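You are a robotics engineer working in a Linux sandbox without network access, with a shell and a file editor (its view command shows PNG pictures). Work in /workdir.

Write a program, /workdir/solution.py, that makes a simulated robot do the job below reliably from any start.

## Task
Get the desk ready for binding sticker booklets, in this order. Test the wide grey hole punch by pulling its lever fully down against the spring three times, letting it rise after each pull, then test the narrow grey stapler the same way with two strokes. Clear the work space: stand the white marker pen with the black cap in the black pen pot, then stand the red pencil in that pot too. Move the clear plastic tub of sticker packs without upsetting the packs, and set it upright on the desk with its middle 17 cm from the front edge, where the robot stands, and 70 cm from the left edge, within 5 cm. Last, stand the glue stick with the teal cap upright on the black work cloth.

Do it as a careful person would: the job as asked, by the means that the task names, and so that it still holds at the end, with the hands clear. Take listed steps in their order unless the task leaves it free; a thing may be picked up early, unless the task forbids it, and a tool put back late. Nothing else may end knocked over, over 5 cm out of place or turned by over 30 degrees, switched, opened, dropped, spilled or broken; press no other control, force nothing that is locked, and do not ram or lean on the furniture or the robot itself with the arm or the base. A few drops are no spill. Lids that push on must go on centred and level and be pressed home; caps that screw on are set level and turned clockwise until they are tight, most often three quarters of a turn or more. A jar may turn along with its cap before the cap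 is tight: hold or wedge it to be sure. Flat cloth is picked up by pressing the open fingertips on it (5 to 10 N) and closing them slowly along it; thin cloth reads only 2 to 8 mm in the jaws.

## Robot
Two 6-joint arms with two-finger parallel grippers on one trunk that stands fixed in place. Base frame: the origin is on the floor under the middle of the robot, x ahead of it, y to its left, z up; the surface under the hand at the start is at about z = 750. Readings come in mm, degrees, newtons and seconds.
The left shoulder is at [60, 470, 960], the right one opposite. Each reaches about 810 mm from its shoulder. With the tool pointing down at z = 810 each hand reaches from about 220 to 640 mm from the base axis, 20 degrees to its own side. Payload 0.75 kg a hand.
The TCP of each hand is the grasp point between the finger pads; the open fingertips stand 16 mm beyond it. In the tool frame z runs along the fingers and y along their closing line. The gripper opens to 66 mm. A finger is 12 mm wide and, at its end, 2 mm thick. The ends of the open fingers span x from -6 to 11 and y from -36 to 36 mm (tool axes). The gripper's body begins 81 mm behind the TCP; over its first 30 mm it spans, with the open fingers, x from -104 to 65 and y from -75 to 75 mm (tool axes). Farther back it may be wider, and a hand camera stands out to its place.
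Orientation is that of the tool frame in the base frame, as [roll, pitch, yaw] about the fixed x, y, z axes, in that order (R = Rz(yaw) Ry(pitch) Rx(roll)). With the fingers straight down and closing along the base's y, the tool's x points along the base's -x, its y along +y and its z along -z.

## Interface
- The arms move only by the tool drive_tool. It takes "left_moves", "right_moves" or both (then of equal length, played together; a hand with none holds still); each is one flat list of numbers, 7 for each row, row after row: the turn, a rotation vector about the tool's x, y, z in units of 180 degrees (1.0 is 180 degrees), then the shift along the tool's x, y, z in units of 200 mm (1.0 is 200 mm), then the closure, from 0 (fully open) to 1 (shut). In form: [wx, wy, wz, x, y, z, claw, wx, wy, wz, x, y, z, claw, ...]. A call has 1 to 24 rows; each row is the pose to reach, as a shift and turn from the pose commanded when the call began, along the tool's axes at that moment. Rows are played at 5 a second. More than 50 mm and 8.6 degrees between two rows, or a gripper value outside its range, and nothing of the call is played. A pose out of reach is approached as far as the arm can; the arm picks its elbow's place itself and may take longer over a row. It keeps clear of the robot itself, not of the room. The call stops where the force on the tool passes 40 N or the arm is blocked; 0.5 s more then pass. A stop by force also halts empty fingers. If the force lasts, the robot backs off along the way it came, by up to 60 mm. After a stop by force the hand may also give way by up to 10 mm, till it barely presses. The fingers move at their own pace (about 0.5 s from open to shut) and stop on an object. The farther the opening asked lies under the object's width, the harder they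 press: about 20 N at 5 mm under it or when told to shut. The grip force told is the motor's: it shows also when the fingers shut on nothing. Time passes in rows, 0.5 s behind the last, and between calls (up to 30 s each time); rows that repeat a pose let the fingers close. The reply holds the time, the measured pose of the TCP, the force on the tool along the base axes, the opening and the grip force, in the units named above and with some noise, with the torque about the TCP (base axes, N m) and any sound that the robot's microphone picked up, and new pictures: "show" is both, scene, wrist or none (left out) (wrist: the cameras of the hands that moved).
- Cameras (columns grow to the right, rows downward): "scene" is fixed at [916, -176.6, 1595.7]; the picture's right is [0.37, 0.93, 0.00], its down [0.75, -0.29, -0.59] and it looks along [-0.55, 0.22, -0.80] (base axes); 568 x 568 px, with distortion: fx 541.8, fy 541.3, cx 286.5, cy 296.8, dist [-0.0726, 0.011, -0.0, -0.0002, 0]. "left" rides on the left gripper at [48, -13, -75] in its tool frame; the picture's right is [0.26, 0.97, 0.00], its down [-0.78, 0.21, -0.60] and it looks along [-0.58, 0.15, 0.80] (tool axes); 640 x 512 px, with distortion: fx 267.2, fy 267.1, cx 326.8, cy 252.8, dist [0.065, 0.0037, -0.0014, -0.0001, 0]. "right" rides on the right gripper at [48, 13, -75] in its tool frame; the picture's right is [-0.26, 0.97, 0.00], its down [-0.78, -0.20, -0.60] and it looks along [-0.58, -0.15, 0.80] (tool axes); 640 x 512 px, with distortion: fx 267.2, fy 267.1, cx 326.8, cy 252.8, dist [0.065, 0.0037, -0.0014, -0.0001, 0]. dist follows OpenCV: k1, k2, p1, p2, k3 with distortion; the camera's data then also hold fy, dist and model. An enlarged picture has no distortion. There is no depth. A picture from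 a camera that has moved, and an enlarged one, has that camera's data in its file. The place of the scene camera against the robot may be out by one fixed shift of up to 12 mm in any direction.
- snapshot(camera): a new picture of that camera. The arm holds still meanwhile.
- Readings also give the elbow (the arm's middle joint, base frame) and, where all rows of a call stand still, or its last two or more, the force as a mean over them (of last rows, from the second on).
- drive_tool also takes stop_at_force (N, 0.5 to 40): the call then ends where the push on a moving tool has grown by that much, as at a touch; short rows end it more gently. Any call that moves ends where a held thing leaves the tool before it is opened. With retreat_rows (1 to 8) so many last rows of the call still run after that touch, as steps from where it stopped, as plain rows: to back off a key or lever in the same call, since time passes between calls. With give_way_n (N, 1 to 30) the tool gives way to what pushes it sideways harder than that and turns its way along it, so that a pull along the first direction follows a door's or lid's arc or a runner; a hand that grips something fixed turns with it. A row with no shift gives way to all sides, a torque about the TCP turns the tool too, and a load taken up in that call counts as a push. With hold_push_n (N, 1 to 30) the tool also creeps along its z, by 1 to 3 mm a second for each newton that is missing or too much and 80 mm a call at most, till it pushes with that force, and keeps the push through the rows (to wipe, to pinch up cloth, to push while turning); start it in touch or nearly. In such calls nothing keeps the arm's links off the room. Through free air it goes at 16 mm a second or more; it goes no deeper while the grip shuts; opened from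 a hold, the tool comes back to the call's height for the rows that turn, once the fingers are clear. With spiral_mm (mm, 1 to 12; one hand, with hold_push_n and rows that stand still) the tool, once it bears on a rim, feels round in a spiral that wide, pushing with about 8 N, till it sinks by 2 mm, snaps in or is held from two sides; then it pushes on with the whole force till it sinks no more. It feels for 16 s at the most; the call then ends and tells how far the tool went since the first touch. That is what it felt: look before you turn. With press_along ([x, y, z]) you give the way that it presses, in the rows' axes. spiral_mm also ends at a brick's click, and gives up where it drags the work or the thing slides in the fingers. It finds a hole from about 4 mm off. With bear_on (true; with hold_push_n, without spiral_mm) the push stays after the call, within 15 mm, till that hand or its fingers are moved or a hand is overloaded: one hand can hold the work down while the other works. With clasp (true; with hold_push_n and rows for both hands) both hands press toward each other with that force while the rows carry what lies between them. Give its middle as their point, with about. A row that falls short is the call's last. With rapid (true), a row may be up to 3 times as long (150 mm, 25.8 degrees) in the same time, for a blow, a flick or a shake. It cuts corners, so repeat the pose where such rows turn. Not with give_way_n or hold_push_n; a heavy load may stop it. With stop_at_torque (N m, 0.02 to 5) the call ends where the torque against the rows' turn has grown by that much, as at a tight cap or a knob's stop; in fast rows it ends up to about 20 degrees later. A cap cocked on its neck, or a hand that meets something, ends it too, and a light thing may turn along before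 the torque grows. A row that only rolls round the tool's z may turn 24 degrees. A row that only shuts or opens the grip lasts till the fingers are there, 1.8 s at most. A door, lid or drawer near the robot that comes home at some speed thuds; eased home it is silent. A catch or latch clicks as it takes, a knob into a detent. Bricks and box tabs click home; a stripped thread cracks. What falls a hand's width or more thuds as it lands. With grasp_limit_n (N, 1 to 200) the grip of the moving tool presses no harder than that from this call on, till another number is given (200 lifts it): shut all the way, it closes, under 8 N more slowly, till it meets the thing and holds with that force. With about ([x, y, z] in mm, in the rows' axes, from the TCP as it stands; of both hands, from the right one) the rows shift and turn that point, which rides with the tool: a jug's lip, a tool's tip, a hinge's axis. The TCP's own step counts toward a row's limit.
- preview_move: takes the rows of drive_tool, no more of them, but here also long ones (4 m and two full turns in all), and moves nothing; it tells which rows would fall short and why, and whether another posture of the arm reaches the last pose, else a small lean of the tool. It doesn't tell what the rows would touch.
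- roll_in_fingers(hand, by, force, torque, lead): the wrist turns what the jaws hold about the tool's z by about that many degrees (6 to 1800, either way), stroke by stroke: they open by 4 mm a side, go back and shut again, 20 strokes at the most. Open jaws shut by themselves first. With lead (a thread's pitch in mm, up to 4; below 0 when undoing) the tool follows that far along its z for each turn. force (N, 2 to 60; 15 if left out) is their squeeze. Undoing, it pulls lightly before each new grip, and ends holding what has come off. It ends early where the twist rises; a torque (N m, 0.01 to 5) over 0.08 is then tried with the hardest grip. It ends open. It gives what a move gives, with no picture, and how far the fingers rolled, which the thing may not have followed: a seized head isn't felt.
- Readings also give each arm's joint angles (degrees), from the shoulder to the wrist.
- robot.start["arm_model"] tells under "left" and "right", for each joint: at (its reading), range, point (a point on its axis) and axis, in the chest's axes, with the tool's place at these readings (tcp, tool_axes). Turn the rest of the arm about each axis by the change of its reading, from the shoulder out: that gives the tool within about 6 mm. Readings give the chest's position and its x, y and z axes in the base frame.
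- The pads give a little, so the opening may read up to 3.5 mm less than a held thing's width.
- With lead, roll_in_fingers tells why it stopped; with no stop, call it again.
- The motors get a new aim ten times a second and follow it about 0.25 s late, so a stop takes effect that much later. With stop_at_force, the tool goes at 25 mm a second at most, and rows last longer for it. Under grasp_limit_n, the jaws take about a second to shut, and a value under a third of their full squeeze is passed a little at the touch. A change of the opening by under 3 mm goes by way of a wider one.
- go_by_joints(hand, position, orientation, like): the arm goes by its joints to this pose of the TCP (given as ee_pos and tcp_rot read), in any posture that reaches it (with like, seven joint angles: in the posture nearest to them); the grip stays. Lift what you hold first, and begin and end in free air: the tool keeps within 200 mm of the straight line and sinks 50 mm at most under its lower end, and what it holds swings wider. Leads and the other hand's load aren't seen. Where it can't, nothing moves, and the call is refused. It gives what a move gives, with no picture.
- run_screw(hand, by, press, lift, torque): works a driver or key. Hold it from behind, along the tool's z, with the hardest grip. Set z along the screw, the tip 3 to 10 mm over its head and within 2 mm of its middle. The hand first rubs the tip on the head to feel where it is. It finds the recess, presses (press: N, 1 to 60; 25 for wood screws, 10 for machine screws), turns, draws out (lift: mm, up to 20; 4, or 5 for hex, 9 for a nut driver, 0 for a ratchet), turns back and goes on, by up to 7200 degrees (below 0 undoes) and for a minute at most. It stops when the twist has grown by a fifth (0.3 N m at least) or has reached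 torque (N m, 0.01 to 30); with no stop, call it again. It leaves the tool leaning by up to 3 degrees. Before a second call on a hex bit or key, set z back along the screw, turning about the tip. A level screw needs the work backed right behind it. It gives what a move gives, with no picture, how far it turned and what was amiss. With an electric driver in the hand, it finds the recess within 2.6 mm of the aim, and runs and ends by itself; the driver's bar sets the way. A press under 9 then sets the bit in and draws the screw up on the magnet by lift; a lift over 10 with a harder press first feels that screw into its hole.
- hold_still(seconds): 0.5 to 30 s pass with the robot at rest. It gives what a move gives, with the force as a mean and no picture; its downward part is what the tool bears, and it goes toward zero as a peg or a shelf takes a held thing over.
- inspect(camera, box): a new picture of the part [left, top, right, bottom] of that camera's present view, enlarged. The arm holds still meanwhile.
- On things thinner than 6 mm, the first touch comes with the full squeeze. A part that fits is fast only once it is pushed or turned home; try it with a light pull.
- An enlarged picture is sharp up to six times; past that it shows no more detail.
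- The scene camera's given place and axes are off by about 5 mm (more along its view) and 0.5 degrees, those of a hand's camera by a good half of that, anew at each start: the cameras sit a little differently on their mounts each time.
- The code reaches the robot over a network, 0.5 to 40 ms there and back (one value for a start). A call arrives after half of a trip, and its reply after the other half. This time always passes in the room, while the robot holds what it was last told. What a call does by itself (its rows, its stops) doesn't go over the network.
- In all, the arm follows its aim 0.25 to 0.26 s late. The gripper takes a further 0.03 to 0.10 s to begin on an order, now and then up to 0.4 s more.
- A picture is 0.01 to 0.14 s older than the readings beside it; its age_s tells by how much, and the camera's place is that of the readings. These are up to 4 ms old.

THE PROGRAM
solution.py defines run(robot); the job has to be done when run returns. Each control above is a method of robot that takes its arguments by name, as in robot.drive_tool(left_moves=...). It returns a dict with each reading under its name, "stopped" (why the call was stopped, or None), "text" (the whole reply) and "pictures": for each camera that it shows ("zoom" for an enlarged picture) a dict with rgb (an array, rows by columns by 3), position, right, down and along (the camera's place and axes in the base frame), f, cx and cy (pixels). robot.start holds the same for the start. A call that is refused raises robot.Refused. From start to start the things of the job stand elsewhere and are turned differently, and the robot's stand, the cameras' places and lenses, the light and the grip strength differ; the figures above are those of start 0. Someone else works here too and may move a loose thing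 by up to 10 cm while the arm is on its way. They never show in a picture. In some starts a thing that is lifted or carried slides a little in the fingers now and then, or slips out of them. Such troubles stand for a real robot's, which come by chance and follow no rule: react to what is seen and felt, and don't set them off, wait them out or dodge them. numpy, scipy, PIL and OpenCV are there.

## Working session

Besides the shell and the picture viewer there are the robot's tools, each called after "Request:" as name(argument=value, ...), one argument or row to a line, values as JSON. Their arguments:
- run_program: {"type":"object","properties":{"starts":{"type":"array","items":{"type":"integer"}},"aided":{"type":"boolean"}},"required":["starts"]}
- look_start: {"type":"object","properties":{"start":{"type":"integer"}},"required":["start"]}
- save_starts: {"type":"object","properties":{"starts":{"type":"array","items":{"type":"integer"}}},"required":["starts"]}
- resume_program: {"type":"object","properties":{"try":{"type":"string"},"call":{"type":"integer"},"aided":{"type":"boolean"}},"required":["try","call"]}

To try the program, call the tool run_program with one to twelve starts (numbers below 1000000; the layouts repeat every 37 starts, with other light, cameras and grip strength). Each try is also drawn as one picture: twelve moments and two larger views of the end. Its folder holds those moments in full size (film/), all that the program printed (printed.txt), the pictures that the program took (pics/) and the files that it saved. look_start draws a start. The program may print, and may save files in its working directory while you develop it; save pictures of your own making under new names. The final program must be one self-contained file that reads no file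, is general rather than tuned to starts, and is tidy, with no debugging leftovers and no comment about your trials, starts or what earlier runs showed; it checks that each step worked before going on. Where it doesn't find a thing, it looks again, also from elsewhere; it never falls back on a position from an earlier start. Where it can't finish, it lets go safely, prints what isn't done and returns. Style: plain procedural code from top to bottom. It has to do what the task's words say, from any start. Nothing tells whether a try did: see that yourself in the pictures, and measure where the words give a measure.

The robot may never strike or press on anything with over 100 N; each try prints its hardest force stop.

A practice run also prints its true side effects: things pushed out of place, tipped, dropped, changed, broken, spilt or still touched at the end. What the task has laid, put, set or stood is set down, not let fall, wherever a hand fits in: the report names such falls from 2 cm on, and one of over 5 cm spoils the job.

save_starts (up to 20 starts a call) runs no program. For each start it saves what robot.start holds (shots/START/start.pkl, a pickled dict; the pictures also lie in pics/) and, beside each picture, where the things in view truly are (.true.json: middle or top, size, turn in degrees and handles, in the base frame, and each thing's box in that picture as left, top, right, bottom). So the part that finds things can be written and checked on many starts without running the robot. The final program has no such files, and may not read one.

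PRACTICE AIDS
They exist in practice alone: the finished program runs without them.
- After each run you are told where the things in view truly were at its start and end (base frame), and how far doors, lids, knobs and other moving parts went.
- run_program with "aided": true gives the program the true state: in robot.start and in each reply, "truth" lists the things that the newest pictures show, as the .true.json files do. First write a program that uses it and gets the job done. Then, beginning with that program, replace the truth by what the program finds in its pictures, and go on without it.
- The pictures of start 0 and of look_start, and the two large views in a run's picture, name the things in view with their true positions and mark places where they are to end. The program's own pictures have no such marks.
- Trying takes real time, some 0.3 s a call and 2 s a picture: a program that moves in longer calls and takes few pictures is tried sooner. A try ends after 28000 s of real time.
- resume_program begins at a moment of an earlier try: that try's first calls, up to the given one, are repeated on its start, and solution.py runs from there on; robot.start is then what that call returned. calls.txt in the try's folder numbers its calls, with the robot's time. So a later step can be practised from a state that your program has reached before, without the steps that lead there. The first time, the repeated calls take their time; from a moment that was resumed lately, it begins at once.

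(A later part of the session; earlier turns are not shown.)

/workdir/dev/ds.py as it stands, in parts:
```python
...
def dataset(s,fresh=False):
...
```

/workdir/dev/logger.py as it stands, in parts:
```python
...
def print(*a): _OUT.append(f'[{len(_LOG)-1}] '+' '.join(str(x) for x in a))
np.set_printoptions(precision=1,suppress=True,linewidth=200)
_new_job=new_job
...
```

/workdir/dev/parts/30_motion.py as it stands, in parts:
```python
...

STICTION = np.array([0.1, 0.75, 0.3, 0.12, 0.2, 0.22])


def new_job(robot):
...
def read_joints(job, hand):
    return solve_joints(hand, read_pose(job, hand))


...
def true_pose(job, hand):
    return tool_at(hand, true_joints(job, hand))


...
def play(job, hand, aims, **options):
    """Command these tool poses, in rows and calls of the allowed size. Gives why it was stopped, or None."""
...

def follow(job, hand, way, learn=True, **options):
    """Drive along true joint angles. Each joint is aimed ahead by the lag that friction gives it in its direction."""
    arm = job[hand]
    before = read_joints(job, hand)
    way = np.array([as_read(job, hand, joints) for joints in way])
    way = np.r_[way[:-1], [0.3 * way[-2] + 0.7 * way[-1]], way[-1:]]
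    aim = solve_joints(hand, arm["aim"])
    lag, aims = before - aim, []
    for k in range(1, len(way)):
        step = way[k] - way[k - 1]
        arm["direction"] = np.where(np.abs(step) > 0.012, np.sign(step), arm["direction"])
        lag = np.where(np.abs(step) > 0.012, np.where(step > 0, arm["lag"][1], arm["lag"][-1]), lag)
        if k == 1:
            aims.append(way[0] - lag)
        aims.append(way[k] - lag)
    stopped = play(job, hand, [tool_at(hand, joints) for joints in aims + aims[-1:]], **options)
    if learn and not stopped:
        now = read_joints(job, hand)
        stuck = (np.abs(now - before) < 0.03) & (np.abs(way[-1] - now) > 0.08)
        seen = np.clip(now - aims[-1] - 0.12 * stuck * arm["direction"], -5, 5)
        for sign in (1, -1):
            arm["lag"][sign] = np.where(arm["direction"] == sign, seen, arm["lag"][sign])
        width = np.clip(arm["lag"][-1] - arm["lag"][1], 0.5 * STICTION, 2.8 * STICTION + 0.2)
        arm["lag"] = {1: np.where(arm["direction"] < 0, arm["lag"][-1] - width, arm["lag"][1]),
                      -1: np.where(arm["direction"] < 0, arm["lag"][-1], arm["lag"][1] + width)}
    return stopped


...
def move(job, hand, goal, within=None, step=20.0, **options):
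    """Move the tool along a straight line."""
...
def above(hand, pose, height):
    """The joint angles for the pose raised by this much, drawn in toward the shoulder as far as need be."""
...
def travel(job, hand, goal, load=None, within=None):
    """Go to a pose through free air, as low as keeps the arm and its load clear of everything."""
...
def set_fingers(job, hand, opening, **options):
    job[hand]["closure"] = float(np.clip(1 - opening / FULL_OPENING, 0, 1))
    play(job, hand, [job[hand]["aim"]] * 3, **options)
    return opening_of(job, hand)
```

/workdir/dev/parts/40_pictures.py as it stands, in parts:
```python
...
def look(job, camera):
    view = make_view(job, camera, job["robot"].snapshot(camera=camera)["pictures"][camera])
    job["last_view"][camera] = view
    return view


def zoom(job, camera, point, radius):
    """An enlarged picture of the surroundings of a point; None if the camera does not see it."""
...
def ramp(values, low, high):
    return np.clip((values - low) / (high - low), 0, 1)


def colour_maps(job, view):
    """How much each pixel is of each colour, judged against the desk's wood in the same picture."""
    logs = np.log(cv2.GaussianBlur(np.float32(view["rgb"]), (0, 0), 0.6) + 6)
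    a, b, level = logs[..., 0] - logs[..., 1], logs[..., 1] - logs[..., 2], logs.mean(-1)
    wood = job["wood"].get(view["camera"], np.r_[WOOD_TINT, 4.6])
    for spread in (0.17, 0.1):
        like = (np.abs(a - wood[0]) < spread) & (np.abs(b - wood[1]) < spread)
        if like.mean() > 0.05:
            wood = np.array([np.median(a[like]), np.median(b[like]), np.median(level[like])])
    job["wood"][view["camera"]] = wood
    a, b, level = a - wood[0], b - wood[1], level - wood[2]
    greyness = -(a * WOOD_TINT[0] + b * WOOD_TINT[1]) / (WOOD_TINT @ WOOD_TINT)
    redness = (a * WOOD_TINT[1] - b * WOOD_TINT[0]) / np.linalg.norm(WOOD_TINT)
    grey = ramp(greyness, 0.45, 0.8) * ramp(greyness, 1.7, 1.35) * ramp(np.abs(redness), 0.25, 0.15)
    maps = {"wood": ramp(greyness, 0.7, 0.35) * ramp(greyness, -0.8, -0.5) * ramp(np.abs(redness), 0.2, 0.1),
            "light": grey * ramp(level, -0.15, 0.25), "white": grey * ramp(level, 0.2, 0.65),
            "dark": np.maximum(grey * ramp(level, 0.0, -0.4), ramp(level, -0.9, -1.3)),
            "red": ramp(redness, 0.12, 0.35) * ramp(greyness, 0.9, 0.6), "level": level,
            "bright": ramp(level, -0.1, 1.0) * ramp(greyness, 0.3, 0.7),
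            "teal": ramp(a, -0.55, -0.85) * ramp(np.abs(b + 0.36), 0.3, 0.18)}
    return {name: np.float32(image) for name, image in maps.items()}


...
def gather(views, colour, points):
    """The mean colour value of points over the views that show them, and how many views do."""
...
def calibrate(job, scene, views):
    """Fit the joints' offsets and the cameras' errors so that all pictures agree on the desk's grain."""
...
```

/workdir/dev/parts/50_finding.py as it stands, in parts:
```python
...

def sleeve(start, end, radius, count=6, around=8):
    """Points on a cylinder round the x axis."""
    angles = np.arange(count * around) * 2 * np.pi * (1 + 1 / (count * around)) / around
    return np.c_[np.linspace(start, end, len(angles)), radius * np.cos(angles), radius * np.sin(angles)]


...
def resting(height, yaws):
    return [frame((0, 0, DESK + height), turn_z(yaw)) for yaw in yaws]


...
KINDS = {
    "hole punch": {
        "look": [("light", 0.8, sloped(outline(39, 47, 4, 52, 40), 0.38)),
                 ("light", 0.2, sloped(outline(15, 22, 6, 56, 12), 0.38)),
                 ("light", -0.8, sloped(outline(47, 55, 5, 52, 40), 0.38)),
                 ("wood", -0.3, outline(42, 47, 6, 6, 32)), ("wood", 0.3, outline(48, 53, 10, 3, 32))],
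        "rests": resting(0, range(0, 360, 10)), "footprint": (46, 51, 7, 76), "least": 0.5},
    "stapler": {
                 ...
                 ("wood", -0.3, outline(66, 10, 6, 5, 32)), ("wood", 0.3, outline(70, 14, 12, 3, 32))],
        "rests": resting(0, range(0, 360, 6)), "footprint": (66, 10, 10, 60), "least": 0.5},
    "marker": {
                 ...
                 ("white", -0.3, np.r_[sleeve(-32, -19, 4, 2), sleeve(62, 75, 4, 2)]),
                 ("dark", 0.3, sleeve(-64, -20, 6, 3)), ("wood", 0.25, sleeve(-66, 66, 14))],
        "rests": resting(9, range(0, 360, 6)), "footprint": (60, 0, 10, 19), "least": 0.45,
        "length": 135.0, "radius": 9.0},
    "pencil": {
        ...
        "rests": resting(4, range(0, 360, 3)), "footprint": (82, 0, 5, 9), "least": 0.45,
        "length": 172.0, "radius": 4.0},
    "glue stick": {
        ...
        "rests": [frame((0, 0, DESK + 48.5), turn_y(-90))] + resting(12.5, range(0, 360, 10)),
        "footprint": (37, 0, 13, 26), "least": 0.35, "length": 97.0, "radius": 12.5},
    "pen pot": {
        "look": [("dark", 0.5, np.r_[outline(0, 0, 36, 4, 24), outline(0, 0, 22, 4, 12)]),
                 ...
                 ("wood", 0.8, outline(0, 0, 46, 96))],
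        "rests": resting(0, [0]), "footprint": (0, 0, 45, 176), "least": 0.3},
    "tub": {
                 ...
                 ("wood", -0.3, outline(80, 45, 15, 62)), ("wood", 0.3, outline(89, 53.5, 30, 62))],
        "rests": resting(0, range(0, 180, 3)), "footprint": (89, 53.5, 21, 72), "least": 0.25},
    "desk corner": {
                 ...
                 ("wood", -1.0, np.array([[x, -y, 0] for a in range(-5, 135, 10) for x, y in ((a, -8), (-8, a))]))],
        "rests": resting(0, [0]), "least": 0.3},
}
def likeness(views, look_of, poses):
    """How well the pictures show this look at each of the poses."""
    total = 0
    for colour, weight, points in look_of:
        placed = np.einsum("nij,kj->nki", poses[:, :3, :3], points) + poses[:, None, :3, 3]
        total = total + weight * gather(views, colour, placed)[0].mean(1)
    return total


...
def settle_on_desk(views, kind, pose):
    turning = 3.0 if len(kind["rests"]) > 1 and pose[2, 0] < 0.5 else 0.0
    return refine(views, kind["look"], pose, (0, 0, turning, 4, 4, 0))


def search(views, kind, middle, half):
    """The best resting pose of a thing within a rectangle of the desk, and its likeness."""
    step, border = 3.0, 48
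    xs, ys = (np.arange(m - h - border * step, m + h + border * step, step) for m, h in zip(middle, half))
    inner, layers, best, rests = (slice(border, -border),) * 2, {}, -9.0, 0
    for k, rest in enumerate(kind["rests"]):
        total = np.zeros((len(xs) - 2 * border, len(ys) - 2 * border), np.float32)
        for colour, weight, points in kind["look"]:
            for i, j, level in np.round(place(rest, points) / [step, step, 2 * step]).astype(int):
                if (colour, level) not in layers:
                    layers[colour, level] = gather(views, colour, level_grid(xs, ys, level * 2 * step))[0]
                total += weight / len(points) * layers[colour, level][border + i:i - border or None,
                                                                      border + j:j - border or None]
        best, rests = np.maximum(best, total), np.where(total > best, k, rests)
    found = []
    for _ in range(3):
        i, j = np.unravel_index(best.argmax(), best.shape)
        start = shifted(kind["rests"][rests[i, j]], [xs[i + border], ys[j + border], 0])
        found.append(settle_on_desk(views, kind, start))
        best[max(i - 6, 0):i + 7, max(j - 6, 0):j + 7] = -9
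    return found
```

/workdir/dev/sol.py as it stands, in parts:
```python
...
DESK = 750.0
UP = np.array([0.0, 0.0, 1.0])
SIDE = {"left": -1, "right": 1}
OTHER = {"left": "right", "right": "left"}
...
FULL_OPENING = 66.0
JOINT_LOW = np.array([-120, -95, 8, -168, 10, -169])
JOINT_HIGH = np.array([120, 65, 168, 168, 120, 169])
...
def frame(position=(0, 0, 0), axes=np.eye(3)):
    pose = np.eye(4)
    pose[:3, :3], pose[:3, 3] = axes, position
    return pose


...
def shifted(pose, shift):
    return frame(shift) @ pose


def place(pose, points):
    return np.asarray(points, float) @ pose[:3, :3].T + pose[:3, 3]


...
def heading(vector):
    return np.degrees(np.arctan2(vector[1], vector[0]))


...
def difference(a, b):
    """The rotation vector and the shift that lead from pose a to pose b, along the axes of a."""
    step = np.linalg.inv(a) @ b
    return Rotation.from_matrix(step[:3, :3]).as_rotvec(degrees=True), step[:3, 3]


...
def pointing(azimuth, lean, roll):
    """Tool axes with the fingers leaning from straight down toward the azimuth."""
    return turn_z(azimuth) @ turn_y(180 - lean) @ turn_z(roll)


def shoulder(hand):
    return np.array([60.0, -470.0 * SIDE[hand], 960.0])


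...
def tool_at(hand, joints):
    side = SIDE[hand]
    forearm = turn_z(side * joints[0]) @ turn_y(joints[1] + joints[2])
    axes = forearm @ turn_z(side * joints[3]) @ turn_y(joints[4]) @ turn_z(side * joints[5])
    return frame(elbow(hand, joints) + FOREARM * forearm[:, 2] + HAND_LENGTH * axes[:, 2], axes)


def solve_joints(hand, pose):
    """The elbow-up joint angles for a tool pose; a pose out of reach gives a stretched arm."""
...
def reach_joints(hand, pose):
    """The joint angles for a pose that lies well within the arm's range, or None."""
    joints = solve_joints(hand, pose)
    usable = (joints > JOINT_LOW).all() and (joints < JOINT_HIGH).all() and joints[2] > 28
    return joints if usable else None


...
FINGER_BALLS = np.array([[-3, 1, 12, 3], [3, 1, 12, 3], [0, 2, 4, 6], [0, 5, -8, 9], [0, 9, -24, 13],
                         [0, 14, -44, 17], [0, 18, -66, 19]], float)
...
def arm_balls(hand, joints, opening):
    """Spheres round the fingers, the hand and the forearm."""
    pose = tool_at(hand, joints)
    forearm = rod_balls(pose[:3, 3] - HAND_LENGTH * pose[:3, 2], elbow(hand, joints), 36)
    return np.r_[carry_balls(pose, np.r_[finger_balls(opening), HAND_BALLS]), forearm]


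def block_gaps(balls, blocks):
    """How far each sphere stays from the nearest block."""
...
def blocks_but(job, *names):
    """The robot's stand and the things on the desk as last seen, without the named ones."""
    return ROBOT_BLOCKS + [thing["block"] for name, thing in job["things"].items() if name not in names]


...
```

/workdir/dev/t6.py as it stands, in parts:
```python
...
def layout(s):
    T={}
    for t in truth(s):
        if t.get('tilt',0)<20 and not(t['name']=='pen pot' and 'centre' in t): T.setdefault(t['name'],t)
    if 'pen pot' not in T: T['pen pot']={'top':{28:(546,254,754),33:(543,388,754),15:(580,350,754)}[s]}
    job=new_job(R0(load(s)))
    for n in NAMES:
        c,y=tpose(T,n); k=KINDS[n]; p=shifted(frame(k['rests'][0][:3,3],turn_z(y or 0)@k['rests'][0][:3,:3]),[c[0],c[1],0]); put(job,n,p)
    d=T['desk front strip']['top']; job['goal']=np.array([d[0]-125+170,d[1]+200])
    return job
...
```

```bash
cd /workdir/dev; python3 - <<'E'
s=open('parts/40_pictures.py').read()
s=s.replace('''            "teal": ramp(a, -0.55, -0.85) * ramp(np.abs(b + 0.36), 0.3, 0.18)}''','''            "teal": ramp(a, -0.55, -0.85) * ramp(np.abs(b + 0.36), 0.3, 0.18), "blue": ramp(b, -0.6, -0.85),
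            "green": ramp(a, -0.4, -0.55) * ramp(b, -0.2, 0), "yellow": ramp(b, 0.3, 0.6) * ramp(a, -0.4, -0.25)}''')
open('parts/40_pictures.py','w').write(s)

s=open('parts/30_motion.py').read()
s=s.replace('''STICTION = np.array([0.1, 0.75, 0.3, 0.12, 0.2, 0.22])
''','''STICTION = np.array([0.1, 0.75, 0.3, 0.12, 0.2, 0.22])
SOFTNESS = np.array([0.2, 0.2, 0.2, 0.65, 0.65, 0.65])  # degrees that each joint yields to one newton metre
''')
s=s.replace('''def follow(job, hand, way, learn=True, **options):
    """Drive along true joint angles. Each joint is aimed ahead by the lag that friction gives it in its direction."""
    arm = job[hand]
''','''def yielding(hand, joints):
    """How far the joints give way to one newton that pushes the tool up."""
    rises = [tool_at(hand, joints + step)[2, 3] - tool_at(hand, joints)[2, 3] for step in np.eye(6)]
    return SOFTNESS * np.degrees(rises) / 1000


def follow(job, hand, way, learn=True, push=0.0, **options):
    """Drive along true joint angles, aiming each joint ahead by the lag that friction gives it in its direction.

    With a push, the aim also leads by what it takes to end up pressing straight down with that force.
    """
    arm = job[hand]
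''')
s=s.replace('''        aims.append(way[k] - lag)
''','''        aims.append(way[k] - lag - lead * k / (len(way) - 1))
''')
s=s.replace('''    lag, aims = before - aim, []
''','''    lag, lead, aims = before - aim, push * yielding(hand, way[-1]), []
''')
open('parts/30_motion.py','w').write(s)

s=open('parts/50_finding.py').read()
s=s.replace('''        total = total + weight * gather(views, colour, placed)[0].mean(1)
''','''        values, counts = gather(views, colour, placed)
        total = total + weight * values.mean(1) / np.maximum(np.minimum(counts, 1).mean(1), 0.6)
''')
s=s.replace('''    """The best resting pose of a thing within a rectangle of the desk, and its likeness."""''','''    """A few rough resting poses, within a rectangle of the desk, at which the pictures may show a thing."""''')
s=s.replace('''        start = shifted(kind["rests"][rests[i, j]], [xs[i + border], ys[j + border], 0])
        found.append(settle_on_desk(views, kind, start))
''','''        found.append(shifted(kind["rests"][rests[i, j]], [xs[i + border], ys[j + border], 0]))
''')
s=s.replace('''("dark", 0.3, sleeve(-64, -20, 6, 3)), ("wood", 0.25, sleeve(-66, 66, 14))],''','''("dark", 0.45, np.r_[sleeve(-65, -20, 6, 4), sleeve(62, 66, 6, 1)]),
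                 ("dark", -0.3, np.r_[sleeve(-65, -20, 14, 4), sleeve(-76, -70, 5, 1), sleeve(70, 76, 5, 1)])],''')
s=s.replace('''"rests": resting(0, range(0, 360, 10)), "footprint": (46, 51, 7, 76), "least": 0.5},''','''"rests": resting(0, range(0, 360, 10)), "footprint": (46, 51, 7, 76), "least": 0.6,
        "handle": (37, 0, 72), "stroke": 20.0},''')
s=s.replace('''"footprint": (66, 10, 10, 60), "least": 0.5},''','''"footprint": (66, 10, 10, 60), "least": 0.55,
        "handle": (40, 0, 58), "stroke": 14.5},''')
s=s.replace('''"length": 135.0, "radius": 9.0},''','''"length": 135.0, "radius": 9.0, "insets": {1: 13, -1: 15}, "tip_height": 0.5},''')
s=s.replace('''"length": 172.0, "radius": 4.0},''','''"length": 172.0, "radius": 4.0, "insets": {1: 16, -1: 27}, "tip_height": -3.0},''')
s=s.replace('''"least": 0.35, "length": 97.0, "radius": 12.5},''','''"least": 0.35,
        "length": 97.0, "radius": 12.5, "insets": {1: 22}, "tip_height": 2.0},''')
s=s.replace('''"footprint": (0, 0, 45, 176), "least": 0.3}''','''"footprint": (0, 0, 45, 176), "least": 0.48}''')
s=s.replace('''"footprint": (89, 53.5, 21, 72), "least": 0.25}''','''"footprint": (89, 53.5, 21, 72), "least": 0.35}''')
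s=s.replace('''"rests": resting(0, [0]), "least": 0.3},''','''"rests": resting(0, [0]), "least": 0.72},''')
s+='''

def best_fit(views, kind, middle, half, rough_views=None):
    """The resting pose at which the pictures show a thing, or None if they do not show it."""
    fits = [settle_on_desk(views, kind, pose) for pose in search(rough_views or views, kind, middle, half)]
    pose, fit = max(fits, key=lambda found: found[1])
    TRACE("fit", [n for n in KINDS if KINDS[n] is kind], pose[:3, 3], round(heading(pose[:2, 0])), [round(float(f), 2) for _, f in fits])
    return pose if fit > kind["least"] else None


def note(job, name, pose):
    kind = KINDS[name]
    *shape, height = kind["footprint"] if pose[2, 0] < 0.5 else (0, 0, kind["radius"], kind["length"])
    job["things"][name] = {"pose": pose, "block": (*pose[:2, 3], heading(pose[:2, 0]), *shape, DESK + height)}


def spot(job, name, views, near=None, rough_views=None):
    """Search the pictures for a thing, near a point or all over the work space, and note where it is."""
    area = WORK_SPACE if near is None else (near[:2], (125, 125))
    pose = best_fit(views, KINDS[name], *area, rough_views)
    if pose is not None:
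        note(job, name, pose)
    return pose is not None


def where(job, name):
    return job["things"][name]["pose"]
'''
s=s.replace('''def sleeve(''','''WORK_SPACE = (470, 0), (300, 660)


def sleeve(''',1)
open('parts/50_finding.py','w').write(s)
s=open('logger.py').read()
s=s.replace("np.set_printoptions","TRACE=print\nnp.set_printoptions")
open('logger.py','w').write(s)
s=open('ds.py').read()
s=s.replace("STARTS=","TRACE=lambda *a:None\nSTARTS=")
open('ds.py','w').write(s)
E
cat > parts/55_survey.py <<'E'


# -------------------------------------------------------------------------------------------------- survey

PARKED = {"left": frame((280, 625, 1050), pointing(35, 0, 0)), "right": frame((280, -625, 1050), pointing(-35, 0, 0))}
LOOKOUTS = {
    "left": [((330, 470, 1040), (80, 55, 155)), ((520, 330, 1060), (0, 45, 165)), ((470, 60, 1040), (-45, 40, 155)),
             ((330, 330, 980), (-30, 10, 110)), ((340, 130, 1000), (-45, 20, 0)), ((330, 330, 980), (0, 0, 0)),
             ((380, 200, 1000), (0, 10, -100))],
    "right": [((350, -330, 980), (0, 0, -90)), ((400, -300, 1000), (10, 20, 0)), ((300, -200, 960), (50, 0, 0)),
              ((330, -120, 980), (45, 10, 100)), ((380, -150, 1030), (70, 55, 160)), ((480, -300, 1040), (20, 45, 150))]}
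CORNER_LOOKOUTS = [((380, 200, 1000), (0, 10, -100)), ((330, 400, 1000), (10, 15, -80)), ((300, 600, 1000), (20, 15, -80))]
ON_DESK = ["hole punch", "stapler", "marker", "pencil", "pen pot", "tub", "glue stick"]


def park(job, *hands):
    for hand in hands:
        if np.linalg.norm(difference(true_pose(job, hand), PARKED[hand])[1]) > 30:
            travel(job, hand, PARKED[hand])


def look_round(job, rise=0):
    """A scene picture with the arms out of the way, and the pictures that the hands take on a round each."""
    job["things"]["anything"] = {"block": (620, 100, 0, 210, 500, 0, DESK + 180)}
    park(job, *SIDE)
    views = [look(job, "scene")]
    for hand in SIDE:
        set_fingers(job, hand, FULL_OPENING)
        for position, orientation in LOOKOUTS[hand]:
            travel(job, hand, frame(position + rise * UP, pointing(*orientation)))
            views.append(look(job, hand))
        park(job, hand)
    del job["things"]["anything"]
    return views


def find_tub_goal(job, views):
    """Where the tub is to stand, measured from the front left corner of the desk."""
    outward = [view for view in views if view["camera"] == "left" and view["eye"][1, 2] > 0.4]
    corner = best_fit(outward, KINDS["desk corner"], (150, 900), (200, 330)) if outward else None
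    for position, orientation in CORNER_LOOKOUTS:
        if corner is None:
            travel(job, "left", frame(position, pointing(*orientation)))
            corner = best_fit([look(job, "left")], KINDS["desk corner"], (150, 900), (200, 330))
    if corner is None:
        raise RuntimeError("the desk's edges were not found")
    return corner[:3, 3] + [170, -700, 0]


def survey(job):
    """Calibrate the arms and the cameras, find the things and measure the desk."""
    views = look_round(job)
    if not calibrate(job, views[0], views[1:]):
        views += look_round(job, 30)[1:]
        if not calibrate(job, views[0], views[1:]):
            raise RuntimeError("the cameras could not be calibrated")
    for name in ON_DESK:
        if not spot(job, name, views, rough_views=views[:1]) and not spot(job, name, views):
            find_again(job, name)
    job["tub_goal"] = find_tub_goal(job, views)


def find_again(job, name):
    """Look for a thing all over the work space: from the scene camera, then from the hands."""
    job["things"].pop(name, None)
    park(job, *SIDE)
    scene = look(job, "scene")
    if not spot(job, name, [scene]) and not spot(job, name, look_round(job, 15)):
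        raise RuntimeError(f"the {name} was not found")


def refresh(job):
    """Note where the things stand now, as far as the scene camera shows them."""
    scene = look(job, "scene")
    for name in list(job["things"]):
        before = where(job, name)
        if np.linalg.norm(settle_on_desk([scene], KINDS[name], before)[0][:2, 3] - before[:2, 3]) > 8 \
                or likeness([scene], KINDS[name]["look"], before[None])[0] < KINDS[name]["least"]:
            spot(job, name, [scene], before[:3, 3])


def close_views(job, hand, point, radius):
    return [view for view in (look(job, hand), zoom(job, "scene", point, radius)) if view is not None]


def approach(job, name, plan, height):
    """Hover over a thing and look, until it lies where it was expected. Gives the hand and its pose at the thing."""
    for _ in range(6):
        before = where(job, name)
        hand, pose = plan(job, name)
        park(job, OTHER[hand]) if job.get("watching") != OTHER[hand] else None
        travel(job, hand, tool_at(hand, above(hand, pose, height)))
        if not spot(job, name, close_views(job, hand, before[:3, 3], 170), before[:3, 3]):
            find_again(job, name)
            continue
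        turn, shift = difference(before, where(job, name))
        if np.linalg.norm(shift) < 9 and np.linalg.norm(turn) < 7:
            return hand, where(job, name) @ np.linalg.inv(before) @ pose
    raise RuntimeError(f"the {name} does not stay in its place")


def room_at(job, hand, pose, opening, *ignored):
    """How far the hand stays from the desk (but for its fingers) and the things; very little if out of reach."""
    joints = reach_joints(hand, pose)
    if joints is None:
        return -99.0
    balls, fingers = arm_balls(hand, joints, opening), 2 * len(FINGER_BALLS)
    return min(block_gaps(balls, blocks_but(job, *ignored)).min(), (balls[fingers:, 2] - balls[fingers:, 3]).min() - DESK)


def ease(hand, pose):
    """How many degrees the wrist and the elbow stay from their limits."""
    joints = solve_joints(hand, pose)
    return min((joints - JOINT_LOW).min(), (JOINT_HIGH - joints).min(), joints[2] - 28)
E
cat > parts/60_levers.py <<'E'


# -------------------------------------------------------------------------------------------------- levers

def plan_press(job, name):
    """A hand and its pose with the shut fingertips on the lever's handle."""
    handle, options = place(where(job, name), KINDS[name]["handle"]), []
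    for hand in SIDE:
        away = handle - shoulder(hand)
        for lean in (0, 12, 24):
            for turn in (0, 90, 180, 270):
                axes = pointing(heading(away), lean, heading(away) - heading(where(job, name)[:2, 0]) + turn)
                pose = frame(handle - 16 * axes[:, 2], axes)
                room = min(room_at(job, hand, shifted(pose, rise * UP), 0, name) for rise in (-25, 40))
                worth = min(room, 20) + min(ease(hand, pose), 30) / 2 - lean - np.linalg.norm(away) / 20 + 3 * (turn % 180 > 0)
                options.append((worth, room, hand, pose))
    _, room, hand, pose = max(options, key=lambda option: option[0])
    if room < 0:
        raise RuntimeError(f"no hand gets at the {name}")
    return hand, pose


def stroke(job, hand, touch, full):
    """Press a lever down until it goes no farther, and let it rise. True if it went its full way against a stop."""
    def depth():
        return touch[2, 3] - true_pose(job, hand)[2, 3]

    move(job, hand, shifted(touch, 6 * UP), within=2.0)
    stopped, at_stop = move(job, hand, shifted(touch, -full * UP), step=4.0, learn=False, push=13.0), False
    for _ in range(6):
        if stopped or at_stop or depth() > full + 9:
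            break
        before, aim = depth(), solve_joints(hand, job[hand]["aim"])
        stopped = play(job, hand, [tool_at(hand, aim - 5.0 * yielding(hand, aim))] * 3)
        force = job["reading"][hand + "_ft_force"][2]
        TRACE("press", depth(), force, true_pose(job, hand)[:3, 3] - touch[:3, 3], job["reading"][hand + "_ft_force"], stopped)
        at_stop = depth() - before < 0.9 and force > 22
    reached = depth()
    let_up(job, hand, shifted(touch, 18 * UP))
    return (at_stop or bool(stopped)) and abs(reached - full) < 8


def let_up(job, hand, goal):
    """Take the push off without a jerk, and rise to the goal."""
    arm = job[hand]
    play(job, hand, [tool_at(hand, read_joints(job, hand))] * 2)
    arm["direction"] = np.zeros(6)
    move(job, hand, goal, step=8.0, learn=False)


def test_lever(job, name, strokes):
    for _ in range(strokes + 3):
        if strokes == 0:
            break
        hand, touch = approach(job, name, plan_press, 70)
        set_fingers(job, hand, 0)
        while strokes and stroke(job, hand, touch, KINDS[name]["stroke"]):
            strokes -= 1
        move(job, hand, tool_at(hand, above(hand, touch, 70)))
        set_fingers(job, hand, FULL_OPENING)
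    if strokes:
        raise RuntimeError(f"the {name} did not go fully down")
    park(job, hand)
E
cat > x3.py <<'E'


def tr(job,*names):
    for t in job['reading'].get('truth',[]):
        if t['name'] in names: print('   TRUE',t['name'],t.get('centre',t.get('top')),t.get('now',''),t.get('yaw',''),t.get('tilt',''))
def run(robot):
    job=new_job(robot); t=_time.time()
    survey(job); print('survey',_time.time()-t,job['tub_goal'])
    test_lever(job,'hole punch',3); refresh(job)
    test_lever(job,'stapler',2); refresh(job)
E
python3 build.py x3.py logger.py; cat > t8.py <<'E'
from t6 import *
for s in (1,2,5,6):
    job=layout(s)
    for n in('hole punch','stapler'):
        h,p=plan_press(job,n); print(s,n,h,p[:3,3],solve_joints(h,p))
job,scene,views,zooms,T=dataset(6); TRACE=print
for n in ON_DESK:
    t=time.time(); print(spot(job,n,[scene]+views,rough_views=[scene]),time.time()-t)
print(find_tub_goal(job,views))
E
sed -i "s/^    if 'pen pot' not in T/    if 'pencil' not in T: T['pencil']={'centre':(247,360,754),'yaw':-66}\n    if 'pen pot' not in T/" t6.py; python3 t8.py
```

```text
1 hole punch right [ 303. -110.  838.] [ 56.   25.8  97.9  -0.   56.3 -34. ]
1 stapler left [360. 110. 824.] [50.2 32.7 88.7 -0.  58.6 50.2]
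2 hole punch right [253. -60. 838.] [ 64.8  28.8  92.6   0.   58.6 -25.2]
2 stapler left [310. 160. 824.] [ 51.1  22.  107.9  -0.   50.2  51.1]
5 hole punch right [ 253. -160.  838.] [ 58.1  15.4 115.3   0.   49.3 -31.9]
5 stapler left [310.  60. 824.] [58.6 34.6 85.2  0.  60.2 58.6]
6 hole punch right [ 303. -310.  838.] [ 33.4   4.5 131.7   0.   43.7 -56.6]
6 stapler right [360. -90. 824.] [51.7 35.3 83.9 -0.  60.8 51.7]
True 1.4560949802398682
True 1.7207789421081543
True 2.1874356269836426
True 2.196777105331421
True 1.1912946701049805
True 2.868438243865967
True 1.9985973834991455
[332.7  48.6 750. ]
```

Request:
run_program(
  starts=[33,6],
  aided=true,
)

```text
start 33: the program ran to its end; ended at 216 s after 95 calls; force stops 0; side effects: none; picture: runs/007_start33/film.png
truly, at the start (base frame, mm): hole punch lever middle [330.0, -110.0, 808.0], turned to -0.0 degrees (shut 0.0, open 16.0); stapler arm middle [360.0, 69.0, 791.0], turned to -0.0 degrees (shut 0.0, open 9.0); marker pen middle [426.0, 80.0, 759.0], turned -110.0 degrees; pencil middle [365.0, 270.0, 754.0], turned -170.0 degrees; sticker tub middle [639.0, 77.0, 783.0], turned -135.0 degrees; desk front strip top [275.0, 50.0, 750.0], turned -90.0 degrees; glue stick middle [336.0, -208.0, 798.0], turned 138.0 degrees; work cloth middle [567.0, -239.0, 751.0]; hole punch middle [340.0, -110.0, 769.0], turned -90.0 degrees; stapler middle [360.0, 70.0, 766.0], turned -90.0 degrees; pen middle [516.0, 379.0, 825.0], turned 14.0 degrees; pencil middle [519.0, 408.0, 839.0], turned -41.0 degrees; pencil middle [567.0, 366.0, 839.0], turned 140.0 degrees; marker pen middle [537.0, 371.0, 821.0], turned -176.0 degrees; pen middle [550.0, 414.0, 825.0], turned -100.0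 degrees; pen middle [570.0, 397.0, 825.0], turned -162.0 degrees
truly, at the end (base frame, mm): hole punch lever middle [332.0, -110.0, 808.0], turned to -0.0 degrees (shut 0.0, open 16.0); stapler arm middle [360.0, 68.0, 791.0], turned to -0.0 degrees (shut 0.0, open 9.0); marker pen middle [426.0, 80.0, 759.0], turned -110.0 degrees; pen pot top [543.0, 387.0, 754.0], turned 78.0 degrees; pencil middle [365.0, 270.0, 754.0], turned -170.0 degrees; sticker tub middle [639.0, 77.0, 783.0], turned -135.0 degrees; desk front strip top [275.0, 50.0, 750.0], turned -90.0 degrees; glue stick middle [336.0, -208.0, 798.0], turned 138.0 degrees; work cloth middle [567.0, -239.0, 751.0]; pencil middle [519.0, 408.0, 839.0], turned -41.0 degrees; pen middle [516.0, 379.0, 825.0], turned 14.0 degrees; pen middle [550.0, 414.0, 825.0], turned -100.0 degrees; marker pen middle [537.0, 371.0, 821.0], turned -176.0 degrees; pen middle [570.0, 397.0, 825.0], turned -162.0 degrees; pencil middle [567.0, 366.0, 839.0], turned 140.0 degrees; pen pot middle [543.0, 387.0, 799.0], turned 78.0 degrees
truly, parts that move: hole punch lever turns from 0 (shut) to 16 (open) degrees: -0 at the start, -0 to 16 on the way, -0 at the end; stapler arm turns from 0 (shut) to 9 (open) degrees: -0 at the start, -0 to 9 on the way, -0 at the end; pen case lid turns from 0 (shut) to 115 (open) degrees: -0 at the start, -0 to -0 on the way, -0 at the end

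start 6: the program ran to its end; ended at 199 s after 86 calls; force stops 0; side effects: none; picture: runs/007_start6/film.png
truly, at the start (base frame, mm): hole punch lever middle [330.0, -310.0, 808.0], turned to -0.0 degrees (shut 0.0, open 16.0); stapler arm middle [360.0, -131.0, 791.0], turned to -0.0 degrees (shut 0.0, open 9.0); marker pen middle [468.0, -88.0, 759.0], turned 81.0 degrees; pen pot top [612.0, 134.0, 754.0], turned -88.0 degrees; pencil middle [318.0, 105.0, 754.0], turned 124.0 degrees; sticker tub middle [639.0, -123.0, 783.0], turned -135.0 degrees; desk front strip top [275.0, -150.0, 750.0], turned -90.0 degrees; glue stick middle [355.0, -410.0, 798.0], turned 153.0 degrees; work cloth middle [567.0, -439.0, 751.0]; hole punch middle [340.0, -310.0, 769.0], turned -90.0 degrees; pencil middle [584.0, 148.0, 839.0], turned -26.0 degrees; pen middle [588.0, 118.0, 825.0], turned 32.0 degrees; stapler middle [360.0, -130.0, 766.0], turned -90.0 degrees; pen middle [612.0, 106.0, 825.0], turned 94.0 degrees; marker pen middle [614.0, 151.0, 821.0], turned 19.0 degrees; pencil middle [640.0, 119.0, 839.0], turned 153.0 degrees
truly, at the end (base frame, mm): hole punch lever middle [333.0, -310.0, 808.0], turned to -0.0 degrees (shut 0.0, open 16.0); stapler arm middle [360.0, -133.0, 791.0], turned to -0.0 degrees (shut 0.0, open 9.0); marker pen middle [468.0, -88.0, 759.0], turned 81.0 degrees; pen pot top [612.0, 134.0, 754.0], turned -88.0 degrees; pencil middle [318.0, 105.0, 754.0], turned 124.0 degrees; sticker tub middle [639.0, -123.0, 783.0], turned -135.0 degrees; desk front strip top [275.0, -150.0, 750.0], turned -90.0 degrees; glue stick middle [355.0, -410.0, 798.0], turned 153.0 degrees; work cloth middle [567.0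, -439.0, 751.0]; index card middle [490.0, 640.0, 751.0], turned -87.0 degrees; hole punch middle [344.0, -310.0, 769.0], turned -90.0 degrees
truly, parts that move: hole punch lever turns from 0 (shut) to 16 (open) degrees: -0 at the start, -0 to 16 on the way, -0 at the end; stapler arm turns from 0 (shut) to 9 (open) degrees: -0 at the start, -0 to 9 on the way, -0 at the end; pen case lid turns from 0 (shut) to 115 (open) degrees: -0 at the start, -0 to -0 on the way, -0 at the end
```

```bash
cd /workdir; cat runs/007_start33/out.txt runs/007_start6/out.txt | cut -c1-170
```

```text
[38] fit ['hole punch'] [ 340.  -105.6  750. ] -179 [1.06, 1.05, 0.42]
[38] fit ['stapler'] [359.4  79.7 750. ] 91 [0.88, 0.79, 0.86]
[38] fit ['marker'] [426.5  83.7 759. ] 68 [0.65, 0.47, 0.17]
[38] fit ['pencil'] [513.6 350.3 754. ] 51 [0.11, 0.25, 0.19]
[38] fit ['pencil'] [359.9 276.3 754. ] 10 [0.74, 0.58, 0.53]
[38] fit ['pen pot'] [541.5 394.9 750. ] 0 [0.71, 0.21, 0.12]
[38] fit ['tub'] [639.9  83.8 750. ] 45 [0.5, 0.23, 0.27]
[38] fit ['glue stick'] [ 337.4 -202.2  798.5] 0 [0.6, 0.19, 0.2]
[38] fit ['desk corner'] [145.7 956.5 750. ] 0 [0.97, 0.8, 0.55]
[38] survey 183.23106455802917 [315.7 256.5 750. ]
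[42] fit ['hole punch'] [ 340.1 -107.3  750. ] 180 [1.07, 1.07, 0.89]
[49] press 17.53273243483602 24.6 [ -6.4   0.5 -17.5] [-5.4, -1.4, 24.6] None
[57] press 17.533605068036195 24.1 [ -5.2   1.6 -17.5] [-10.9, -5.3, 24.1] None
[63] press 17.3892567368664 29.9 [ -4.6  -0.6 -17.4] [-2.1, 4.3, 29.9] None
[70] fit ['pencil'] [483.4 322.8 754. ] 38 [0.43, 0.39, 0.33]
[70] fit ['glue stick'] [ 332.8 -210.5  798.5] 0 [0.77, 0.69, 0.73]
[74] fit ['stapler'] [359.  79. 750.] 91 [0.85, 0.73, 0.85]
[79] press 15.235833105673237 25.6 [  0.5   4.4 -15.2] [3.7, -4.1, 25.6] None
[87] press 15.233007981290939 21.8 [ -1.4   5.2 -15.2] [2.9, -1.2, 21.8] None
[88] press 15.20391152916784 22.5 [ -1.4   5.2 -15.2] [-4.4, 7.1, 22.5] None
[95] fit ['pencil'] [483.3 322.6 754. ] 38 [0.43, 0.39, 0.33]
[37] fit ['hole punch'] [ 346.3 -312.2  750. ] 180 [1.1, 0.5, 1.1]
[37] fit ['stapler'] [ 368.2 -126.8  750. ] 90 [0.89, 0.77, 0.5]
[37] fit ['marker'] [475.4 -88.8 759. ] -99 [0.69, 0.5, 0.69]
[37] fit ['pencil'] [325.  106.2 754. ] -56 [0.84, 0.2, 0.2]
[37] fit ['pen pot'] [621.6 132.8 750. ] 0 [0.75, 0.19, 0.33]
[37] fit ['tub'] [ 647.1 -124.   750. ] 45 [0.5, 0.22, 0.27]
[37] fit ['glue stick'] [ 363.9 -408.9  798.5] 0 [0.75, 0.29, 0.47]
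[37] fit ['desk corner'] [162.3 748.5 750. ] 0 [1.0, 0.55, 0.54]
[37] survey 174.20702934265137 [332.3  48.5 750. ]
[41] fit ['hole punch'] [ 346.8 -311.7  750. ] 179 [1.05, 0.96, 1.05]
[45] press 18.506318448672005 35.8 [ -3.8  -0.5 -18.5] [-2.4, 5.6, 35.8] None
[50] press 18.680030747750152 35.9 [ -5.8  -1.1 -18.7] [-1.2, 2.6, 35.9] None
[55] press 18.7399821159529 34.4 [ -4.5   0.1 -18.7] [-7.7, 1.8, 34.4] None
[66] fit ['stapler'] [ 370.6 -124.4  750. ] 90 [0.87, 0.78, 0.87]
[70] press 14.174102590088182 21.9 [ -0.5   0.7 -14.2] [5.1, 7.0, 21.9] None
[71] press 14.153485696846587 26.7 [ -0.4   0.7 -14.2] [7.4, 8.2, 26.7] None
[79] press 14.02786226150181 23.2 [ -2.3  -0.3 -14. ] [-3.3, -2.5, 23.2] None
```

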